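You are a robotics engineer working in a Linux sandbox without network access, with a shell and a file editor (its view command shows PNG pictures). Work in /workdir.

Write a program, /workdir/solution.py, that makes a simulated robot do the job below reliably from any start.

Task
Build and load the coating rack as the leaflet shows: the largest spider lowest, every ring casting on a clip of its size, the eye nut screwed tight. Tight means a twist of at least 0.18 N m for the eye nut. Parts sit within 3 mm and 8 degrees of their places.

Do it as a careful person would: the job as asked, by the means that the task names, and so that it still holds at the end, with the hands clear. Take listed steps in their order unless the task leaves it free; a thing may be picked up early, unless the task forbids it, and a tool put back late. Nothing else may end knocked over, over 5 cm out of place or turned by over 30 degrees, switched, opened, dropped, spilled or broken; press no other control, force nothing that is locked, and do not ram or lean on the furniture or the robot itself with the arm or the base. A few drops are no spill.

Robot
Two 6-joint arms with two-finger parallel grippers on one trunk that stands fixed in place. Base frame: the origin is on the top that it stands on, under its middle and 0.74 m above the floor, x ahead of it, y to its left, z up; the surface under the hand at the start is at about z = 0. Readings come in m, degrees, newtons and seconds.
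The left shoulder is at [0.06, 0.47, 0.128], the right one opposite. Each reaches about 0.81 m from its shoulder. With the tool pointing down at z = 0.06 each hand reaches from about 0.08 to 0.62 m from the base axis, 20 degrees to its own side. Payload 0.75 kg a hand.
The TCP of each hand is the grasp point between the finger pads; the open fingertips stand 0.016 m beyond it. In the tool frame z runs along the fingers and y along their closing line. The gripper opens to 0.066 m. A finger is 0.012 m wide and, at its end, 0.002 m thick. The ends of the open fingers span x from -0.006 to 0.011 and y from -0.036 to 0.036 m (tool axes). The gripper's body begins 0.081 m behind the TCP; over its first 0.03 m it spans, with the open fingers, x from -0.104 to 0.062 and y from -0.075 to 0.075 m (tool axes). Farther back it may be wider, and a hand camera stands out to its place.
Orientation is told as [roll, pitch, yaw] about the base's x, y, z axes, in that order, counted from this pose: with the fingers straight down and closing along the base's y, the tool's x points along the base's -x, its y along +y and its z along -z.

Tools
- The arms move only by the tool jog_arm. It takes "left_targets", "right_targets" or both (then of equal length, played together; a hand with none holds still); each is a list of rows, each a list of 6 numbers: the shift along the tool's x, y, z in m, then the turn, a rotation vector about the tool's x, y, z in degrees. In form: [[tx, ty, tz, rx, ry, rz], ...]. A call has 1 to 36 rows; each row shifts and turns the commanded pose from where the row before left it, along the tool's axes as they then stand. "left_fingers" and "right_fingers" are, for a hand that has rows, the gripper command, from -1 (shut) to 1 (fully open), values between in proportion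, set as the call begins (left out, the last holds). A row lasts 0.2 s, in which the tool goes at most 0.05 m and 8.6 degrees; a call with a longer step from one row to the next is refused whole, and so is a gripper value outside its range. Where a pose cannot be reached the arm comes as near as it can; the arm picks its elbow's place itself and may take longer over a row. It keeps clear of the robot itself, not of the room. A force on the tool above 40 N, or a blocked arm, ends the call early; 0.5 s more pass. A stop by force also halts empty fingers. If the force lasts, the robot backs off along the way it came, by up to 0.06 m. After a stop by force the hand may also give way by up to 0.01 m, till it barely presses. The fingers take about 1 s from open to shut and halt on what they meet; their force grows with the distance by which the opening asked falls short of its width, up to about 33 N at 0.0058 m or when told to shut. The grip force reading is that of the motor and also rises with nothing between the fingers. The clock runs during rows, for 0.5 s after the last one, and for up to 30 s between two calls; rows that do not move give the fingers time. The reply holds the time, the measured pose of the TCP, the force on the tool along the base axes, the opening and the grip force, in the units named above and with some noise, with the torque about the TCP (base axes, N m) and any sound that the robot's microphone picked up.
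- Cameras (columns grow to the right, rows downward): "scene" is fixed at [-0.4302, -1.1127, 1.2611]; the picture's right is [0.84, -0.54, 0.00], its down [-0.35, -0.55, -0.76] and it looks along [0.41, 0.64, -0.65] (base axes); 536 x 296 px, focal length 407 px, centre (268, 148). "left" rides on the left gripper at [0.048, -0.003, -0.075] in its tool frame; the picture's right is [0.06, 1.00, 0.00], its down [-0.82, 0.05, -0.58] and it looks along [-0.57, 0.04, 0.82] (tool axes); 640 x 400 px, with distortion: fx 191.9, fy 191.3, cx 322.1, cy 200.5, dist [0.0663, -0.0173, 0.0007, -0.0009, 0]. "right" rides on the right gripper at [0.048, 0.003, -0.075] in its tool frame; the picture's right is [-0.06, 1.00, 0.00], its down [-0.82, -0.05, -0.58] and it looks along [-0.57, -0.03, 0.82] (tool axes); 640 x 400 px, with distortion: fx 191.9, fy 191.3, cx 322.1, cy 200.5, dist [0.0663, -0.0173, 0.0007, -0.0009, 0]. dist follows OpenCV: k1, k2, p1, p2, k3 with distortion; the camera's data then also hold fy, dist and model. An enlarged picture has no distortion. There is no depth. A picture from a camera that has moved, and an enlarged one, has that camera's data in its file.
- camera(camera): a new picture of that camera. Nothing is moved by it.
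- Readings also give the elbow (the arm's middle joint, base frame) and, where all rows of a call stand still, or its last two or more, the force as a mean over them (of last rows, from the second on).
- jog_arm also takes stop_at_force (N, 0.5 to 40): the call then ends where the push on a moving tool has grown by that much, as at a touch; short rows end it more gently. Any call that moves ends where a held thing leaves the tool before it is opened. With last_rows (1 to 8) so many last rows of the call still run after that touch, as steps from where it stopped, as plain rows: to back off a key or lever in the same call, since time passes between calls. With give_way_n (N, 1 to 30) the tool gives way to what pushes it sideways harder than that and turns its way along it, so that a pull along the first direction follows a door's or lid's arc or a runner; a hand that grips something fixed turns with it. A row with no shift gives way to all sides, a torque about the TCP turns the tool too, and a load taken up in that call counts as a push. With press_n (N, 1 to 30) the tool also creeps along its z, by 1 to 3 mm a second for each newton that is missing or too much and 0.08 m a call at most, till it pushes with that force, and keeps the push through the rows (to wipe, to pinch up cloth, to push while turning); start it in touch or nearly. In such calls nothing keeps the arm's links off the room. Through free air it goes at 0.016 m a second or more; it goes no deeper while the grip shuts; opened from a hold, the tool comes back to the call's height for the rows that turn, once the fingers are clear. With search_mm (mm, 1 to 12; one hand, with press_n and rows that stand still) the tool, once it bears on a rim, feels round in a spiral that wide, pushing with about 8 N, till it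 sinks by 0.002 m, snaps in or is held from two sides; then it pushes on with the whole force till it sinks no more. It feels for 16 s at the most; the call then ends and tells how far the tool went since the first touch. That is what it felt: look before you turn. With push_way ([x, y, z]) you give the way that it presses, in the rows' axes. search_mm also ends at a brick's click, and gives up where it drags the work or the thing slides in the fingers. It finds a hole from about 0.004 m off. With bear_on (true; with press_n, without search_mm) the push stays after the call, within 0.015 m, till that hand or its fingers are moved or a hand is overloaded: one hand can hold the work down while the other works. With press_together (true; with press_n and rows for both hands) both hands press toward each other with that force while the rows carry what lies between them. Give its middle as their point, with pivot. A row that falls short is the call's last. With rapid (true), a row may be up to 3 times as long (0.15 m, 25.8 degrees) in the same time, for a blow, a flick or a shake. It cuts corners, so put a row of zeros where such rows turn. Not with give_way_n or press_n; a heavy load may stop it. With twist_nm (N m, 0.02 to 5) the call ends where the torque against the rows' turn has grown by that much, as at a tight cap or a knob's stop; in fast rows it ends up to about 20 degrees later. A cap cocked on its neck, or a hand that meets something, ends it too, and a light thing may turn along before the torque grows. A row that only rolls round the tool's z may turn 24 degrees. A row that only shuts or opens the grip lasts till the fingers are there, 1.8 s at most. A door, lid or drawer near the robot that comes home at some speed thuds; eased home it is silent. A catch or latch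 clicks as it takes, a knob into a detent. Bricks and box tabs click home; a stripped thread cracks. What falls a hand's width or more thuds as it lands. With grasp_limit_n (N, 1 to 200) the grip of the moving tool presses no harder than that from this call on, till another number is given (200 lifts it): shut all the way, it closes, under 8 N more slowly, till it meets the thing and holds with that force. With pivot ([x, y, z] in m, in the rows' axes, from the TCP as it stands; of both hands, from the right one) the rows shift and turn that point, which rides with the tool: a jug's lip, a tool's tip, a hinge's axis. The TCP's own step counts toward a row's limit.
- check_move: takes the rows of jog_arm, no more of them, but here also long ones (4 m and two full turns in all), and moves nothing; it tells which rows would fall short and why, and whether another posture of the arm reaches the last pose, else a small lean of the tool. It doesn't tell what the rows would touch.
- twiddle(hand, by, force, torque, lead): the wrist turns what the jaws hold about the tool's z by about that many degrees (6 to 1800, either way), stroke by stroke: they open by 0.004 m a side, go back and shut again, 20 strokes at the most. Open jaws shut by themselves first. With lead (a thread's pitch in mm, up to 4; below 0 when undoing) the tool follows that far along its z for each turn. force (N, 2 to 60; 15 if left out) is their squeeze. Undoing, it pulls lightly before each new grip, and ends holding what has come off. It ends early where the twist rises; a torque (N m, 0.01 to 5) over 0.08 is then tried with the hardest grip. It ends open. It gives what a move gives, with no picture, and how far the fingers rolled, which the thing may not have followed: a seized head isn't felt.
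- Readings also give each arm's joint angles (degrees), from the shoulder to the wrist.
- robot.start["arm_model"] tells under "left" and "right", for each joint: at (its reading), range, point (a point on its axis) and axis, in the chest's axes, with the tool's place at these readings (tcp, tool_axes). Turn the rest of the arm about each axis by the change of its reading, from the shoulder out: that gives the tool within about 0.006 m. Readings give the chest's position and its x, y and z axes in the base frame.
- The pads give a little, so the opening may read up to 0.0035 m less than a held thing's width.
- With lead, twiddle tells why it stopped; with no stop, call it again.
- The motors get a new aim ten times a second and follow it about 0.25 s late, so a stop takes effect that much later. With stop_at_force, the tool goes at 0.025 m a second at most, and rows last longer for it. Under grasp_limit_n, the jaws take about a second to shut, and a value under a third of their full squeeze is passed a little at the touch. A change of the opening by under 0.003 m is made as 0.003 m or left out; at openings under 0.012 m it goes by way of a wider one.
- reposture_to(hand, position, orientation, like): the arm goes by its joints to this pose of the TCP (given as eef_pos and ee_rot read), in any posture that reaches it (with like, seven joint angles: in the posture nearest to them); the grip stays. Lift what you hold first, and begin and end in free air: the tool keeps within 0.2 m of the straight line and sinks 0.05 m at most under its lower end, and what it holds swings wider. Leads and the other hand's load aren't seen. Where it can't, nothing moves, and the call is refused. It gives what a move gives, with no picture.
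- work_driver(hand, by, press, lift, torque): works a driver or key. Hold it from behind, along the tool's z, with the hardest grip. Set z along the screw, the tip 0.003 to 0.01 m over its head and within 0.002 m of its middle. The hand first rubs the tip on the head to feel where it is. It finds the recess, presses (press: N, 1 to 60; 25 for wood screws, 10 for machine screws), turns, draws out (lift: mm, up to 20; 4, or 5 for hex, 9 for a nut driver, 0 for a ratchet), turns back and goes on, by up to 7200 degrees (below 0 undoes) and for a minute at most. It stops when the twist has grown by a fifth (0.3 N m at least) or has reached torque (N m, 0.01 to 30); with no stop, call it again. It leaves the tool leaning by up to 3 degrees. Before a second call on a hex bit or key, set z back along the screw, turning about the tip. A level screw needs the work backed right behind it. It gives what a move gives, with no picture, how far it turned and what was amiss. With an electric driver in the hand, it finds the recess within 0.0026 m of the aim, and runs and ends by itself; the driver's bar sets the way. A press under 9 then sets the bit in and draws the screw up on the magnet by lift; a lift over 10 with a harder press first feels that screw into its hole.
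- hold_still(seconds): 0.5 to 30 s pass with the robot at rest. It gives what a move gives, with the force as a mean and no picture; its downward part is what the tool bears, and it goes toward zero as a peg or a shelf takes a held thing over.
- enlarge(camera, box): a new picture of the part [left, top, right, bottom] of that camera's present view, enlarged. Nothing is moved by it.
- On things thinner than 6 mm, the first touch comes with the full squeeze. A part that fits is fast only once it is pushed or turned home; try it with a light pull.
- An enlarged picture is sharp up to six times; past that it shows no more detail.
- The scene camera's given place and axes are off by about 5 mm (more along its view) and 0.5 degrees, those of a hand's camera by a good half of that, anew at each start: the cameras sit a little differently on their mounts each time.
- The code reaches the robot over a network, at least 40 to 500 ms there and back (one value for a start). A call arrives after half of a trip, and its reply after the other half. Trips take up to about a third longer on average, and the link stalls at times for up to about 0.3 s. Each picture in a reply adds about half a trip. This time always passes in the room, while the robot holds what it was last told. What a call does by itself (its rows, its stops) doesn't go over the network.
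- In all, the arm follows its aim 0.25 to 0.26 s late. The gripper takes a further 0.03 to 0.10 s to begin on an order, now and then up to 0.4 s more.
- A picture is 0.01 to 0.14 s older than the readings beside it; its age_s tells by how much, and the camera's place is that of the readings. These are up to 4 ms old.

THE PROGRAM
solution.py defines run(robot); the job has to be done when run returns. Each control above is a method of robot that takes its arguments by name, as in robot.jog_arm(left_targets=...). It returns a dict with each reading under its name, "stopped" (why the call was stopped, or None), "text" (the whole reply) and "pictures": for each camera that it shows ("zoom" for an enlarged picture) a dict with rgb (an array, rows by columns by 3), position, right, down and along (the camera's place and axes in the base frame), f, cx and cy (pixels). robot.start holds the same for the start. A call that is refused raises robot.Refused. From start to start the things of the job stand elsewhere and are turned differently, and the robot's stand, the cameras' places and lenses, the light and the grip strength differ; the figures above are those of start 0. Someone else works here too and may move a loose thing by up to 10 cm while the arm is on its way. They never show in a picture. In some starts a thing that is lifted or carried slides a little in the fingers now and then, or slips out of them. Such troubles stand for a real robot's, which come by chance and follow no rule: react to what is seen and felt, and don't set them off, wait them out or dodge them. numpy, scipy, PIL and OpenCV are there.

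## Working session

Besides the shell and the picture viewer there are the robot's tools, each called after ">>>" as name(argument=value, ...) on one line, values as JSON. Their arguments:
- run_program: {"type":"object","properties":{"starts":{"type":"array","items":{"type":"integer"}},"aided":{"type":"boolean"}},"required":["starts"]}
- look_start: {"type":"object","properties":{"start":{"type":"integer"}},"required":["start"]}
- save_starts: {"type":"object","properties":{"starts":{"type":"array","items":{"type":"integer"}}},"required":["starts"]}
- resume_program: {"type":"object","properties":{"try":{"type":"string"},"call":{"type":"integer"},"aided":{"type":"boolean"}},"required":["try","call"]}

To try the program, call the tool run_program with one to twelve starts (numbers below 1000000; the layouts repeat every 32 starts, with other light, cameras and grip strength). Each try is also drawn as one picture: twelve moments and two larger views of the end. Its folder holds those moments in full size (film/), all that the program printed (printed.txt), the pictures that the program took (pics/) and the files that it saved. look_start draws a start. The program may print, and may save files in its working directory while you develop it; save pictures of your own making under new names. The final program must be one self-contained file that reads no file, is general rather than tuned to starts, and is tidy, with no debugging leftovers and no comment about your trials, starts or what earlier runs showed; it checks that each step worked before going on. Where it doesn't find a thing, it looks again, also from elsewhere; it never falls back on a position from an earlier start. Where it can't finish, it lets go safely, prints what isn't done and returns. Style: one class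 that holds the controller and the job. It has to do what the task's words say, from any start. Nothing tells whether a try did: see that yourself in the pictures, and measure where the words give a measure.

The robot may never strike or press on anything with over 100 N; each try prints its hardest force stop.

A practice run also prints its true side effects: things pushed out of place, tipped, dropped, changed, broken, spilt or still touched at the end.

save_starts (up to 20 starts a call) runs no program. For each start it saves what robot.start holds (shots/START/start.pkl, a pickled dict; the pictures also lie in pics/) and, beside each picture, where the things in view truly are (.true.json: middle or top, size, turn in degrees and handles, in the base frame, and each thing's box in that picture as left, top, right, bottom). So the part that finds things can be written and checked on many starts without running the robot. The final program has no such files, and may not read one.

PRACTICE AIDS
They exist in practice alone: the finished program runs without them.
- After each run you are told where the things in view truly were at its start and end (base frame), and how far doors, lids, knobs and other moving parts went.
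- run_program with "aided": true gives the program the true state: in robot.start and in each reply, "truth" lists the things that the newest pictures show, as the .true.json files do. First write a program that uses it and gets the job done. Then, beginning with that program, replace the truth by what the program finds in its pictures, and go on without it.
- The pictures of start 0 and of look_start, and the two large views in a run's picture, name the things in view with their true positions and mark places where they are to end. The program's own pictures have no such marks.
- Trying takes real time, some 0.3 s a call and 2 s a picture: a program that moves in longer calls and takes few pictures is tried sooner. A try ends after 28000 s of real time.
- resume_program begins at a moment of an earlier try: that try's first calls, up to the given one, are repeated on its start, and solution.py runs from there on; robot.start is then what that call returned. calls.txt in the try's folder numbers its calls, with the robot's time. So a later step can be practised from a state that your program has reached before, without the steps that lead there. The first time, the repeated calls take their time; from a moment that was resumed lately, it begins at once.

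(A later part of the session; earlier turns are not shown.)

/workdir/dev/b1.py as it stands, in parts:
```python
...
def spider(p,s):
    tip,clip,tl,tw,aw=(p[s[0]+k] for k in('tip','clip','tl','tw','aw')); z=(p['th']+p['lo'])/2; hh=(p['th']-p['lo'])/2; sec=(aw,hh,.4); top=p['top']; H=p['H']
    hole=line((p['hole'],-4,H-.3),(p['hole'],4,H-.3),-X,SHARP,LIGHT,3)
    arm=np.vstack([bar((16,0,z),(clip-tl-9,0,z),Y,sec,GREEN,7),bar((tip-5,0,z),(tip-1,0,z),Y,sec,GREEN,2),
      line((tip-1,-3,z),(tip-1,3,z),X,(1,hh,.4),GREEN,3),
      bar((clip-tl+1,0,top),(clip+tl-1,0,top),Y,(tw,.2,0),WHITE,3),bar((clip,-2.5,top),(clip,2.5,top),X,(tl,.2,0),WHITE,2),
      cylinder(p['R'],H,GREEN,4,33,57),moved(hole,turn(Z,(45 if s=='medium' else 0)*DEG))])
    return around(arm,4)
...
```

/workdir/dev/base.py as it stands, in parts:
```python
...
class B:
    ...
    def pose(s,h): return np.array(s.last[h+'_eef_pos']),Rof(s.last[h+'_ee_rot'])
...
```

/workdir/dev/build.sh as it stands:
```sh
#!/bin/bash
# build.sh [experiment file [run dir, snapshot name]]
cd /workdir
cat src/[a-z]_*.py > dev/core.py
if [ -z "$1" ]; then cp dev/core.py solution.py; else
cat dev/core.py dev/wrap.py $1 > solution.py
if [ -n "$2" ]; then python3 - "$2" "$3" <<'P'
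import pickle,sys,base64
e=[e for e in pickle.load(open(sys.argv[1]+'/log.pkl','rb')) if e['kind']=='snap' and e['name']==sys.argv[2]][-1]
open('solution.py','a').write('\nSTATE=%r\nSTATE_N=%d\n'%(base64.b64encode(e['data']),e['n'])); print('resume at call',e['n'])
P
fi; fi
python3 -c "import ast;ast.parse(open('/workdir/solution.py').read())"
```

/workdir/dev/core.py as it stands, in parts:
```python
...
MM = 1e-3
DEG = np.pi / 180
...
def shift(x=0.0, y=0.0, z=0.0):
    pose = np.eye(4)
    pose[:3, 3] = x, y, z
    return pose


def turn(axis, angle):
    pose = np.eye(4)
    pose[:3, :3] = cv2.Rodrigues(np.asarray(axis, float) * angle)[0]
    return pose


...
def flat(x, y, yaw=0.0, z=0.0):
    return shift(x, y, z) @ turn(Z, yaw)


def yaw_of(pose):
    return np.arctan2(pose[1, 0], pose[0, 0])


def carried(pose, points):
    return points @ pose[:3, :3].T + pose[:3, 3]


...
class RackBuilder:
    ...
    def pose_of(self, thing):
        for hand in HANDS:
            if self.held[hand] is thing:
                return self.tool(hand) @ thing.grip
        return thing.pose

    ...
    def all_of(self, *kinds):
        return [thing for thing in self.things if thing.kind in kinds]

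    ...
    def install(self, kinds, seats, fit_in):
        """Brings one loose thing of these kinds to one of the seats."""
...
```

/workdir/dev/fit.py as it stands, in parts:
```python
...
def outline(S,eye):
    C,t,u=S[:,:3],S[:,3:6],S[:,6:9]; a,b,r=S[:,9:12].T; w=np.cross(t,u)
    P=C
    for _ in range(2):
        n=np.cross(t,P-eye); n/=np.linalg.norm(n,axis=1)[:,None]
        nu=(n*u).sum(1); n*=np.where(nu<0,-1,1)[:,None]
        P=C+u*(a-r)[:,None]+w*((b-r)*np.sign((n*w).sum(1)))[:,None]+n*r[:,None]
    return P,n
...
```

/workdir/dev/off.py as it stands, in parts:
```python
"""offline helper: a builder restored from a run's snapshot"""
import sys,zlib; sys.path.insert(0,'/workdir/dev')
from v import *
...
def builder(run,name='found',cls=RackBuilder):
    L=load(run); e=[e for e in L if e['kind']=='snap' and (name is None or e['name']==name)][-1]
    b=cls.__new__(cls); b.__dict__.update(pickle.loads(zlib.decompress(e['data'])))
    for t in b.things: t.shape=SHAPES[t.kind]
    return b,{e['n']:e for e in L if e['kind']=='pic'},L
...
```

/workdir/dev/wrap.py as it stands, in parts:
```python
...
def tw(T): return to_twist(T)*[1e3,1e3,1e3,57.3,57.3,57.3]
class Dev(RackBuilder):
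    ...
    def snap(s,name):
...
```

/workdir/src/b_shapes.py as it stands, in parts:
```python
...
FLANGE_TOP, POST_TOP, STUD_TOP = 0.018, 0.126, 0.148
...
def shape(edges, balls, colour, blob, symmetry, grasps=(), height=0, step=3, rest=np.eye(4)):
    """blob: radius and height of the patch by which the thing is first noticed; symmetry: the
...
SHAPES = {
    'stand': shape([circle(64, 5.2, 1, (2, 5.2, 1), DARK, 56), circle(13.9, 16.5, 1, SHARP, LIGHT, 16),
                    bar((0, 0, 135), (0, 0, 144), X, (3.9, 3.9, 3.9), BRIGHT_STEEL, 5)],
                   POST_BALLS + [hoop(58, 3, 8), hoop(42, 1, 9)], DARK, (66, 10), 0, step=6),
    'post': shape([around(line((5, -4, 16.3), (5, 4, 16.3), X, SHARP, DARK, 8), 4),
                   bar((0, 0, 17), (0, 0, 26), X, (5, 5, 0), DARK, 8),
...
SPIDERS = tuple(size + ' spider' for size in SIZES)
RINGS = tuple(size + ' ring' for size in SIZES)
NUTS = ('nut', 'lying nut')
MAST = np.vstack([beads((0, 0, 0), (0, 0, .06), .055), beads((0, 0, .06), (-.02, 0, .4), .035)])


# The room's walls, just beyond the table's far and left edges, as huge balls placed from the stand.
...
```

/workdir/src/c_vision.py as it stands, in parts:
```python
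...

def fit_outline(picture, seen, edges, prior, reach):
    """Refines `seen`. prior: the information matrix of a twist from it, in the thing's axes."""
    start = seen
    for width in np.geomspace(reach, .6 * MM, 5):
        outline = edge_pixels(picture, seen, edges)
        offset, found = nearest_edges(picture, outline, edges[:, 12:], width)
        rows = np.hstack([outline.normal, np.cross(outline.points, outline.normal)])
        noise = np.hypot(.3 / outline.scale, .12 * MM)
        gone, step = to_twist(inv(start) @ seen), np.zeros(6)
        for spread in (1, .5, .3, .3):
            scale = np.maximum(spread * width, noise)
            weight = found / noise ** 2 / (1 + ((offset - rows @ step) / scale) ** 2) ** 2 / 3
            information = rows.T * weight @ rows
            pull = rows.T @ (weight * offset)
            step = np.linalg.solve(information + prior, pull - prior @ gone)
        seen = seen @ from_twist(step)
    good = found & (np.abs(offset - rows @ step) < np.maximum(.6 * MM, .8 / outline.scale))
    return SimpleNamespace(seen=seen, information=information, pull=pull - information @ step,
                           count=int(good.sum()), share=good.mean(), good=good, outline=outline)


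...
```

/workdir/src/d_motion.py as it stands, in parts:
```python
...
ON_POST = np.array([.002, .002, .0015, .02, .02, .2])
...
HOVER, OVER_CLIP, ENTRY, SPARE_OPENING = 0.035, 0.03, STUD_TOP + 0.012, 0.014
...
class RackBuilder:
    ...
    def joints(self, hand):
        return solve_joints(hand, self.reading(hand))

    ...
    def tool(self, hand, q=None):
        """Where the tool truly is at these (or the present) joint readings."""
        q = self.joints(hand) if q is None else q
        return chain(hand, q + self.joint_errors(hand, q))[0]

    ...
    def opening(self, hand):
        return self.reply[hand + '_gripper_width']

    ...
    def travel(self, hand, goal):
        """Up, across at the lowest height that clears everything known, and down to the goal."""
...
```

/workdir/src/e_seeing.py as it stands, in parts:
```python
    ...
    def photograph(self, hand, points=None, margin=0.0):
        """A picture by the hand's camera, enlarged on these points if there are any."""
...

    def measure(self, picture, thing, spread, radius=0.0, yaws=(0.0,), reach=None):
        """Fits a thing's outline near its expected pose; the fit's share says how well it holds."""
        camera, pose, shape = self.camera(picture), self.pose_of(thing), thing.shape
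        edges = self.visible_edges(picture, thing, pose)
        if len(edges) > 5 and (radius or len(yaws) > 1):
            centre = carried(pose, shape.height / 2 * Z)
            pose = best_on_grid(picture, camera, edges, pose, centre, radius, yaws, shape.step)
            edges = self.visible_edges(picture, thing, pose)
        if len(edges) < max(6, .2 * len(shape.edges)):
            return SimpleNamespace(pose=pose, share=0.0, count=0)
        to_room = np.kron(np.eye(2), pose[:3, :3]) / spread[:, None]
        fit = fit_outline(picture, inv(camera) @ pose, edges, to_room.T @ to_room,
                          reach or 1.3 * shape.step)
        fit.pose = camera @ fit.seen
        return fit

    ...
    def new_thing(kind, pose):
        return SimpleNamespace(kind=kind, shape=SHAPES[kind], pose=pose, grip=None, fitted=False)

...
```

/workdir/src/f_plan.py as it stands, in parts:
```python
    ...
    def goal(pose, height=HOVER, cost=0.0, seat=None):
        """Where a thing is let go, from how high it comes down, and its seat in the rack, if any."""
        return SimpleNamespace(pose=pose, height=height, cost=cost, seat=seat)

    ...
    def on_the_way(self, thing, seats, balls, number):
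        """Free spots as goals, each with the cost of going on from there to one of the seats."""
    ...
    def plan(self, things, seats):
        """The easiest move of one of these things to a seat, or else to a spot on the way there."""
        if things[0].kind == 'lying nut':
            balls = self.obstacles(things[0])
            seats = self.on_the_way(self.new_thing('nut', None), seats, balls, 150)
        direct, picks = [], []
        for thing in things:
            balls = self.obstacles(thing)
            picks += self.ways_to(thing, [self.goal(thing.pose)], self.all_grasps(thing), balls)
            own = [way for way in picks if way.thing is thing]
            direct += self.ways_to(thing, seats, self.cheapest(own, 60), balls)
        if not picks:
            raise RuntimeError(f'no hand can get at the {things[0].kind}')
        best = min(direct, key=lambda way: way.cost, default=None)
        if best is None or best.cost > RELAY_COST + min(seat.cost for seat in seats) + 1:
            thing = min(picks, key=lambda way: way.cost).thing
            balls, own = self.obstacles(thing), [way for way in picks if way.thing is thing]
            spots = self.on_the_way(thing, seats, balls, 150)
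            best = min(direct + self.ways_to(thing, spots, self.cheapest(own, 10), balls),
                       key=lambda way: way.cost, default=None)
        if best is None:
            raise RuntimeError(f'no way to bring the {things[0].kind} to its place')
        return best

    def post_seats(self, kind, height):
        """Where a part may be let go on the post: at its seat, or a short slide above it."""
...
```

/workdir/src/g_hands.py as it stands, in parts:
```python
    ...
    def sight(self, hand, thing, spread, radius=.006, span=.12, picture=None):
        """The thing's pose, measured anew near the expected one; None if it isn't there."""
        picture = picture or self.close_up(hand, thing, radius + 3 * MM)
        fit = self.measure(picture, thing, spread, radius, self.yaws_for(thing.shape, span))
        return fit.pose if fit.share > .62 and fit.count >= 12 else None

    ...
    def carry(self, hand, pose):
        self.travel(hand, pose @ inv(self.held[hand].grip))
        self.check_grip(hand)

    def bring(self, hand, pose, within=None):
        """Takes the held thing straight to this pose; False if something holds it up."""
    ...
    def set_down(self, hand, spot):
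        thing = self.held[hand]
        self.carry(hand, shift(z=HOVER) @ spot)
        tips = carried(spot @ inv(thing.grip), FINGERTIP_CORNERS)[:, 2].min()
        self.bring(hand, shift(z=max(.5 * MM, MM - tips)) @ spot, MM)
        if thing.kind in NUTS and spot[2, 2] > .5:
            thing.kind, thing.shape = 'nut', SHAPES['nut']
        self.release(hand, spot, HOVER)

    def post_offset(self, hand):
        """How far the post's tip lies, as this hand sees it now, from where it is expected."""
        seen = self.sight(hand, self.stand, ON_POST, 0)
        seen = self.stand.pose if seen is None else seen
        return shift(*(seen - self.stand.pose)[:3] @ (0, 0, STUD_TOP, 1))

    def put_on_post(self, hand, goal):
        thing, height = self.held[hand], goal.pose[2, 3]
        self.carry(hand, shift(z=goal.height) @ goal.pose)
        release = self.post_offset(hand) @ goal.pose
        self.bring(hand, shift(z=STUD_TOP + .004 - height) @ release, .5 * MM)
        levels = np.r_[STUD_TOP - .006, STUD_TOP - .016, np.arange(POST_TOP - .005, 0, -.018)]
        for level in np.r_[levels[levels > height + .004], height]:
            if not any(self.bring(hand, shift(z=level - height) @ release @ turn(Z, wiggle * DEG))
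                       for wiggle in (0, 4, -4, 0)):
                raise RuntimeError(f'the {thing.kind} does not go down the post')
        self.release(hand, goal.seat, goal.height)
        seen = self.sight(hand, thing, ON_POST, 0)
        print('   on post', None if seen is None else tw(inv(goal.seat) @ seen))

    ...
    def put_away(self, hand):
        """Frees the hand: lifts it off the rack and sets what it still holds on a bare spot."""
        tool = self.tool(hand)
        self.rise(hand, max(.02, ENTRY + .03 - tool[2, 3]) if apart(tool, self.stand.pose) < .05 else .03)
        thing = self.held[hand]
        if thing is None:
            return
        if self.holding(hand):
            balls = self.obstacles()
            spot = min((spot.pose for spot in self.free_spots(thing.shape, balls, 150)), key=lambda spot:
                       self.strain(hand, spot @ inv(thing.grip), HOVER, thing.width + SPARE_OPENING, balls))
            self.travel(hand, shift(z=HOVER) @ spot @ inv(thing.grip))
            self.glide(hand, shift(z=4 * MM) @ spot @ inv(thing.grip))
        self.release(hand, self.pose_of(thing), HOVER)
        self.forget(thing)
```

>>> resume_program(try="020_start11", call=676, aided=true)

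```text
start 11: the program ran to its end; ended at 1289 s after 24 calls; force stops 0; side effects: cr eye is still touched; picture: runs/021_start11/film.png
truly, at the start (base frame, m): spacer middle [0.427, -0.327, 0.008], turned -91.0 degrees; large spider middle [0.285, -0.225, 0.01], turned -45.0 degrees; large ring casting middle [0.255, 0.439, 0.023], turned -10.0 degrees; large ring casting middle [0.243, 0.374, 0.023], turned -10.0 degrees; large ring casting middle [0.232, 0.309, 0.023], turned -10.0 degrees; large ring casting middle [0.221, 0.244, 0.023], turned -10.0 degrees; spacer middle [0.395, -0.383, 0.008], turned -90.0 degrees; medium spider middle [0.27, -0.395, 0.01], turned -45.0 degrees; medium ring casting middle [0.332, 0.426, 0.023], turned -10.0 degrees; medium ring casting middle [0.32, 0.361, 0.023], turned -10.0 degrees; medium ring casting middle [0.309, 0.296, 0.023], turned -10.0 degrees; medium ring casting middle [0.298, 0.231, 0.023], turned -10.0 degrees; spacer middle [0.422, -0.55, 0.008], turned 75.0 degrees; small spider middle [0.445, -0.205, 0.01], turned -45.0 degrees; small ring casting middle [0.399, 0.414, 0.023], turned -10.0 degrees; small ring casting middle [0.387, 0.349, 0.023], turned -10.0 degrees
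truly, at the end (base frame, m): large spider middle [0.31, 0.01, 0.044], turned -90.0 degrees; large ring casting middle [0.308, 0.085, 0.039], turned 90.0 degrees; large ring casting middle [0.386, 0.012, 0.039], turned 1.0 degrees; large ring casting middle [0.312, -0.066, 0.039], turned -89.0 degrees; large ring casting middle [0.235, 0.009, 0.039], turned 179.0 degrees; medium spider middle [0.31, 0.01, 0.08], turned -135.0 degrees; medium ring casting middle [0.352, 0.055, 0.075], turned 46.0 degrees; medium ring casting middle [0.265, 0.052, 0.075], turned 133.0 degrees; medium ring casting middle [0.355, -0.033, 0.075], turned -45.0 degrees; medium ring casting middle [0.241, -0.061, 0.003], turned -89.0 degrees; spacer middle [0.31, 0.01, 0.026], turned 128.0 degrees; small spider middle [0.31, 0.01, 0.116], turned -90.0 degrees; small ring casting middle [0.31, 0.068, 0.117], turned 92.0 degrees; small ring casting middle [0.26, 0.009, 0.111], turned -180.0 degrees; small ring casting middle [0.312, -0.04, 0.111], turned -89.0 degrees; small ring casting middle [0.361, 0.011, 0.111], turned 2.0 degrees
inf
0.1443315276664382
0.0351 28.0 [ 0.  -0.8  0.8 -0.1  0.1  0.8]
    truth []
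20 0.0354 17.7
    truth []
10 0.0356 11.6
    truth []
6 0.0359 6.6
    truth []
4 0.0362 3.3
    truth []
3 0.0362 3.4
    truth []
2 0.0362 3.5
    truth []
cpu 0 calls 700
```

```bash
cd /workdir; python3 dev/v.py 021_start11 676:700 5 .5
```

```text
(no output)
```

View /workdir/view/a.png

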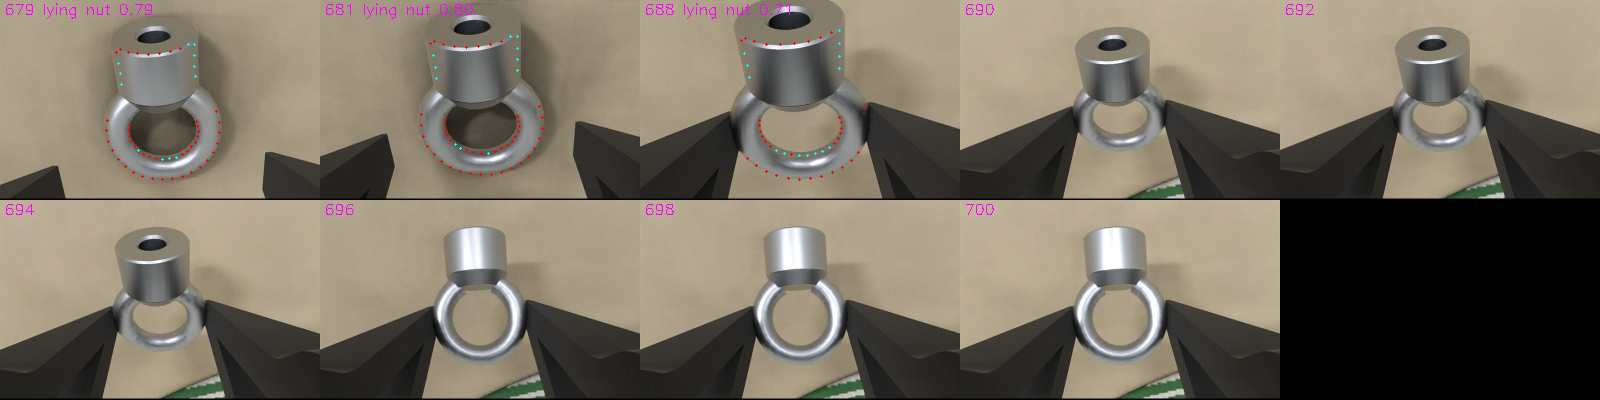

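```bash
cd /workdir; python3 - <<'E'
def sub(path,a,b):
    s=open(path).read(); assert s.count(a)==1,(path,a,s.count(a)); open(path,'w').write(s.replace(a,b))
D='/workdir/src/d_motion.py'; F='/workdir/src/f_plan.py'; B='/workdir/src/b_shapes.py'; G='/workdir/src/g_hands.py'; C='/workdir/src/c_vision.py'; E='/workdir/src/e_seeing.py'
sub(C,"def fit_outline(picture, seen, edges, prior, reach):","def fit_outline(picture, seen, edges, prior, reach, tolerance=.6 * MM):")
sub(C,"np.geomspace(reach, .6 * MM, 5)","np.geomspace(reach, tolerance, 5)")
sub(C,"np.maximum(.6 * MM, .8 / outline.scale)","np.maximum(tolerance, .8 / outline.scale)")
sub(E,"reach or 1.3 * shape.step)","1.3 * shape.step, (1.1 if thing.kind in NUTS else .6) * MM)")
sub(E,"yaws=(0.0,), reach=None):","yaws=(0.0,)):")
sub(B,"NUTS = ('nut', 'lying nut')\n","NUTS = ('nut', 'lying nut')\n# A nut that is let go with this much lean falls onto its base.\nNEARLY_UPRIGHT = shift(z=3 * MM) @ turn(X, 15 * DEG)\n")
sub(F,"""            seats = self.on_the_way(self.new_thing('nut', None), seats, balls, 150)
""","""            seats = [self.goal(spot.pose @ NEARLY_UPRIGHT, cost=spot.cost)
                     for spot in self.on_the_way(self.new_thing('nut', None), seats, balls, 150)]
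""")
sub(G,"""        self.carry(hand, shift(z=HOVER) @ spot)
""","""        self.travel(hand, shift(z=HOVER) @ spot @ inv(thing.grip))
""")
sub(G,"""        if thing.kind in NUTS and spot[2, 2] > .5:
            thing.kind, thing.shape = 'nut', SHAPES['nut']
""","""        if thing.kind == 'lying nut' and spot[2, 2] > .5:
            thing.kind, thing.shape, spot = 'nut', SHAPES['nut'], spot @ inv(NEARLY_UPRIGHT)
""")
E
cat > dev/x6.py <<'E'
def tr(b): print('    truth',[(t['name'][:8],t.get('centre'),t['yaw'],t['tilt']) for t in b.robot.truth if 'nut' in t['name']])
def experiment(b):
    b.last_seen=np.zeros(2)
    def fit(h,goal):
        t=b.held[h]; print(b.opening(h)); b.carry(h,shift(z=goal.height)@goal.pose); print(tw(t.grip)); off=b.post_offset(h); print(tw(off)); b.seat=off@goal.seat; b.snap('over')
        b.photograph(h,np.array([carried(b.stand.pose,z*Z) for z in (.12,.2)]),.02); tr(b)
    b.install(NUTS,b.post_seats('nut',.136),fit)
E
dev/build.sh dev/x6.py runs/020_start11 collar
```

```text
resume at call 676
```

>>> resume_program(try="020_start11", call=676, aided=true)

```text
start 11: the program ran to its end; ended at 1451 s after 95 calls; force stops 0; side effects: cr eye is still touched; picture: runs/022_start11/film.png
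truly, at the start (base frame, m): spacer middle [0.427, -0.327, 0.008], turned -91.0 degrees; large spider middle [0.285, -0.225, 0.01], turned -45.0 degrees; large ring casting middle [0.255, 0.439, 0.023], turned -10.0 degrees; large ring casting middle [0.243, 0.374, 0.023], turned -10.0 degrees; large ring casting middle [0.232, 0.309, 0.023], turned -10.0 degrees; large ring casting middle [0.221, 0.244, 0.023], turned -10.0 degrees; spacer middle [0.395, -0.383, 0.008], turned -90.0 degrees; medium spider middle [0.27, -0.395, 0.01], turned -45.0 degrees; medium ring casting middle [0.332, 0.426, 0.023], turned -10.0 degrees; medium ring casting middle [0.32, 0.361, 0.023], turned -10.0 degrees; medium ring casting middle [0.309, 0.296, 0.023], turned -10.0 degrees; medium ring casting middle [0.298, 0.231, 0.023], turned -10.0 degrees; spacer middle [0.422, -0.55, 0.008], turned 75.0 degrees; small spider middle [0.445, -0.205, 0.01], turned -45.0 degrees; small ring casting middle [0.399, 0.414, 0.023], turned -10.0 degrees; small ring casting middle [0.387, 0.349, 0.023], turned -10.0 degrees
truly, at the end (base frame, m): spacer middle [0.31, 0.01, 0.062], turned 63.0 degrees; large spider middle [0.31, 0.01, 0.044], turned -90.0 degrees; large ring casting middle [0.308, 0.085, 0.039], turned 90.0 degrees; large ring casting middle [0.386, 0.012, 0.039], turned 1.0 degrees; large ring casting middle [0.312, -0.066, 0.039], turned -89.0 degrees; large ring casting middle [0.235, 0.009, 0.039], turned 179.0 degrees; spacer middle [0.31, 0.01, 0.098], turned 62.0 degrees; medium spider middle [0.31, 0.01, 0.08], turned -135.0 degrees; medium ring casting middle [0.352, 0.055, 0.075], turned 46.0 degrees; medium ring casting middle [0.265, 0.052, 0.075], turned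 133.0 degrees; medium ring casting middle [0.355, -0.033, 0.075], turned -45.0 degrees; medium ring casting middle [0.241, -0.061, 0.003], turned -89.0 degrees; spacer middle [0.31, 0.01, 0.026], turned 128.0 degrees; small spider middle [0.31, 0.01, 0.116], turned -90.0 degrees; small ring casting middle [0.31, 0.068, 0.117], turned 92.0 degrees; small ring casting middle [0.26, 0.009, 0.111], turned -180.0 degrees
676 lying nut r c9.9 t3 ->(241,-183)
698 lying nut r c6.0 t55 ->(163,-67)
721 nut l c1.6 t00.0205
Trying again: the nut has shifted in the fingers.
752 nut l c1.0 t00.0211
[  4.8  -0.3  16.1  -0.2 177.2  -1. ]
[0. 0. 0. 0. 0. 0.]
    truth []
cpu 12 calls 771
```

```bash
cd /workdir; python3 dev/v.py 022_start11 list 720:800; python3 dev/v.py 022_start11 700:800 5 .5
```

```text
726 l z4.5 nut 0.86 37 (164,-72,1)
728 l z3.8 nut 0.85 39 (164,-72,-1)
740 l z3.5 nut 0.94 34 (164,-69,35)
743 l z3.4 nut 0.43 15 (306,11,165)
751 l full nut 0.59 27 (449,500,0); nut 0.49 19 (616,433,-0); lying nut 0.45 25 (694,485,13)
752 l z5.9 nut 0.89 41 (449,501,2); lying nut 0.21 12 (439,503,13)
755 l z4.5 nut 0.91 42 (450,500,2)
759 l z3.7 nut 0.91 41 (450,500,2)
767 l z3.6 nut 0.83 30 (451,498,37)
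769 l z3.6 nut 0.75 27 (306,9,165)
770 l z3.1 stand 0.53 10 (313,11,-0)
771 l z2.7 
```

View /workdir/view/a.png

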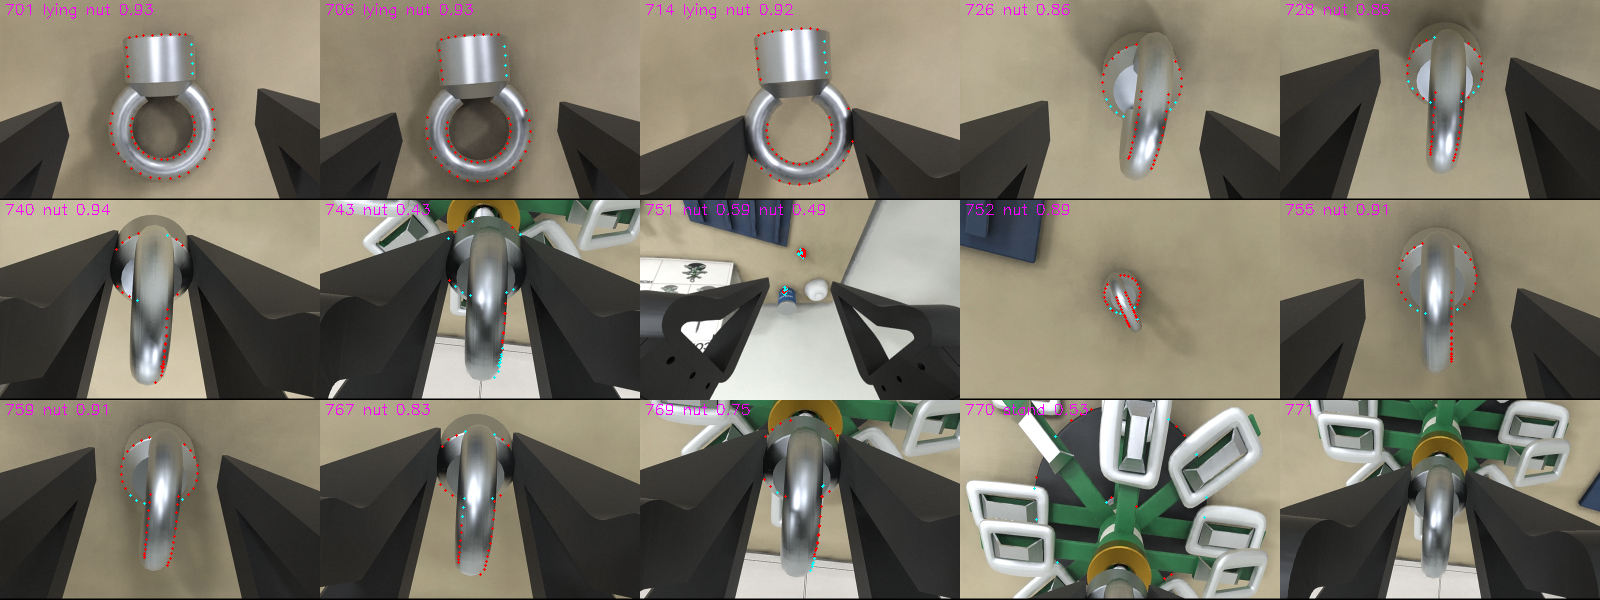

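```bash
cd /workdir; python3 - <<'E'
def sub(path,a,b):
    s=open(path).read(); assert s.count(a)==1,(path,a,s.count(a)); open(path,'w').write(s.replace(a,b))
G='/workdir/src/g_hands.py'
s=open(G).read(); a=s.index("    def post_offset"); b=s.index("    def put_on_post")
s=s[:a]+'''    def post_offset(self, hand):
        """How far the post lies, as this hand sees it now, from where it is expected."""
        spiders = [thing for thing in self.all_of(*SPIDERS) if thing.fitted]
        mark = max(spiders, key=lambda spider: spider.pose[2, 3], default=self.stand)
        seen = self.sight(hand, mark, ON_POST, 0, .06)
        seen = mark.pose if seen is None else seen
        return shift(*(seen - mark.pose)[:2] @ (0, 0, .01 if spiders else STUD_TOP, 1))

'''+s[b:]
open(G,'w').write(s)
import sys; sys.path.insert(0,'/workdir/dev')
from off import *
b,P,L=builder('022','over')
for e in L:
    if e['kind']=='fit' and e['n'] in (740,759,767,769): print(e['n'],tw(inv(b.tool('left',P[e['n']]['pic']['q']))@e['before']),tw(inv(b.tool('left',P[e['n']]['pic']['q']))@e['pose']))
E
cat > dev/x7.py <<'E'
def tr(b): print('    truth',[(t['name'][:8],t.get('centre'),t['yaw'],t['tilt']) for t in b.robot.truth if 'nut' in t['name'] or 'coll' in t['name']])
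def experiment(b):
    h='left'; t=b.held[h]; t.grip=shift(.0005,0,.0205)@turn(Y,np.pi)
    off=b.post_offset(h); print(tw(off),b.joints(h)/DEG)
    top=off@b.stand.pose@flat(0,0,yaw_of(b.pose_of(t))-yaw_of(b.stand.pose),STUD_TOP); b.top=top
    def rep(n): print('  ',n,tw(inv(top)@b.tool(h)@t.grip),b.reply[h+'_wrist_force'],b.reply[h+'_torque'],b.opening(h))
    for dx,dy in ((0,0),(0,2),(0,-2),(0,3.5),(2,0),(-2,0),(0,0)):
        o=shift(dx*MM,dy*MM); b.bring(h,o@shift(z=.006)@top,.5*MM); print(dx,dy)
        for z in (0,-3,-6): b.bring(h,o@shift(z=z*MM)@top); rep(z)
    b.photograph(h,np.array([carried(b.stand.pose,z*Z) for z in (.12,.2)]),.02); tr(b); b.snap('on')
E
dev/build.sh dev/x7.py runs/022_start11 over
```

```text
740 [   1.52    3.89   18.36   -0.01 -180.01    0.73] [   3.05   -0.22   17.18    5.08 -177.04   -0.38]
759 [  0.22   0.96  31.21  -0.21 179.8   -0.04] [  0.28   0.64  31.34  -3.81 179.76   0.06]
767 [ -0.26   1.87  21.26  -0.03 179.91  -0.42] [   0.16    0.22   21.4     3.72 -179.57    0.63]
769 [   0.1     0.24   21.37    3.62 -179.53    0.68] [  4.92   0.04  15.87  -0.14 177.21  -1.  ]
resume at call 770
```

>>> resume_program(try="022_start11", call=770, aided=true)

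```text
start 11: the program ran to its end; ended at 1554 s after 68 calls; force stops 0; side effects: cr eye is still touched; picture: runs/023_start11/film.png
truly, at the start (base frame, m): spacer middle [0.427, -0.327, 0.008], turned -91.0 degrees; large spider middle [0.285, -0.225, 0.01], turned -45.0 degrees; large ring casting middle [0.255, 0.439, 0.023], turned -10.0 degrees; large ring casting middle [0.243, 0.374, 0.023], turned -10.0 degrees; large ring casting middle [0.232, 0.309, 0.023], turned -10.0 degrees; large ring casting middle [0.221, 0.244, 0.023], turned -10.0 degrees; spacer middle [0.395, -0.383, 0.008], turned -90.0 degrees; medium spider middle [0.27, -0.395, 0.01], turned -45.0 degrees; medium ring casting middle [0.332, 0.426, 0.023], turned -10.0 degrees; medium ring casting middle [0.32, 0.361, 0.023], turned -10.0 degrees; medium ring casting middle [0.309, 0.296, 0.023], turned -10.0 degrees; medium ring casting middle [0.298, 0.231, 0.023], turned -10.0 degrees; spacer middle [0.422, -0.55, 0.008], turned 75.0 degrees; small spider middle [0.445, -0.205, 0.01], turned -45.0 degrees; small ring casting middle [0.399, 0.414, 0.023], turned -10.0 degrees; small ring casting middle [0.387, 0.349, 0.023], turned -10.0 degrees
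truly, at the end (base frame, m): spacer middle [0.309, 0.013, 0.062], turned 63.0 degrees; large spider middle [0.309, 0.013, 0.044], turned -90.0 degrees; large ring casting middle [0.307, 0.088, 0.039], turned 90.0 degrees; large ring casting middle [0.384, 0.014, 0.039], turned 1.0 degrees; large ring casting middle [0.31, -0.063, 0.039], turned -89.0 degrees; large ring casting middle [0.234, 0.011, 0.039], turned 179.0 degrees; spacer middle [0.309, 0.013, 0.098], turned 61.0 degrees; medium spider middle [0.308, 0.012, 0.08], turned -135.0 degrees; medium ring casting middle [0.351, 0.058, 0.075], turned 46.0 degrees; medium ring casting middle [0.264, 0.055, 0.075], turned 133.0 degrees; medium ring casting middle [0.353, -0.031, 0.075], turned -45.0 degrees; medium ring casting middle [0.241, -0.061, 0.003], turned -89.0 degrees; spacer middle [0.309, 0.012, 0.026], turned 127.0 degrees; small spider middle [0.309, 0.013, 0.116], turned -90.0 degrees; small ring casting middle [0.309, 0.071, 0.117], turned 92.0 degrees; small ring casting middle [0.259, 0.012, 0.111], turned 180.0 degrees
[0.9 0.6 0.  0.  0.  0. ] [62.4 35.9 45.1 -1.2 97.4 67.9]
0 0
   0 [-1.1 -0.3  1.   0.1  0.  -0.4] [2.1, -5.2, 0.9] [0.03, 0.06, 0.0] 0.0211
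   -3 [-1.6 -0.5 -4.8 -0.   0.1 -0. ] [2.0, -4.8, 0.2] [0.08, 0.0, -0.04] 0.0211
   -6 [-1.9 -0.7 -6.  -0.   0.1 -0. ] [0.9, -2.3, 4.4] [0.05, 0.06, 0.06] 0.0211
0 2
   0 [ 0.   2.2  4.  -0.4 -0.1 -0.3] [2.7, -4.9, 2.1] [0.05, 0.05, 0.01] 0.0211
   -3 [ 2.   2.   2.7 -0.6 -0.5  0.1] [0.0, 0.6, 6.2] [0.04, 0.06, -0.01] 0.0211
   -6 [ 1.6  1.9 -2.7 -0.4 -0.1  0.1] [0.2, 1.5, 4.9] [0.02, -0.01, -0.01] 0.0211
0 -2
   0 [ 0.9 -1.2  4.  -0.3 -0.3  0. ] [2.5, -4.9, 2.2] [0.05, 0.07, 0.01] 0.0211
   -3 [ 2.7 -1.9  2.7 -0.8 -0.4  0.1] [1.5, -1.7, 11.7] [0.11, 0.0, 0.0] 0.0211
   -6 [ 4.2 -1.8  2.  -1.2 -0.8  0.5] [1.4, 1.5, 9.2] [-0.02, -0.06, 0.0] 0.0211
0 3.5
   0 [ 5.1  3.6 -0.1 -0.4 -0.3  0.6] [2.6, -3.8, 4.0] [-0.03, 0.03, 0.0] 0.0211
   -3 [ 2.9  2.6 -2.  -0.5 -0.3  0.3] [5.2, -8.5, 0.5] [-0.05, -0.08, 0.03] 0.0211
   -6 [ 2.7  2.5 -3.1 -0.6 -0.3 -0. ] [4.1, -5.7, 3.8] [-0.02, -0.06, 0.04] 0.0211
2 0
   0 [ 3.3  0.8  1.6 -0.  -0.1  0. ] [2.4, -4.2, 0.6] [0.07, 0.01, -0.02] 0.0211
   -3 [ 2.6  2.  -2.6  0.1  0.1  0.2] [0.6, -0.5, 5.2] [0.11, 0.08, -0.02] 0.0211
   -6 [ 2.5  1.9 -2.9  0.3 -0.1  0.2] [-1.3, 4.2, 8.0] [0.14, 0.09, 0.0] 0.0211
-2 0
   0 [-0.2  1.9  4.9 -0.1 -0.3  0.1] [2.4, -4.4, 2.4] [0.03, 0.04, 0.02] 0.0211
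   -3 [ 2.8  2.4 -2.7 -0.1 -0.3  0.6] [1.2, 0.4, 2.6] [-0.04, -0.14, 0.01] 0.0211
   -6 [ 2.5  2.1 -3.4 -0.4 -0.3  0.3] [2.6, -1.6, 10.8] [0.06, 0.03, 0.01] 0.0211
0 0
   0 [ 0.7 -0.2  4.  -0.2 -0.2 -0.1] [3.5, -5.4, 3.3] [0.03, 0.02, -0.01] 0.0211
   -3 [ 2.5  1.7 -2.2 -0.1 -0.1  0.2] [2.6, -3.5, 2.5] [0.07, 0.05, 0.02] 0.0211
   -6 [ 2.5  1.8 -3.3 -0.  -0.1  0.2] [-0.7, 2.0, 8.5] [0.16, 0.05, 0.0] 0.0211
    truth []
cpu 0 calls 838
```

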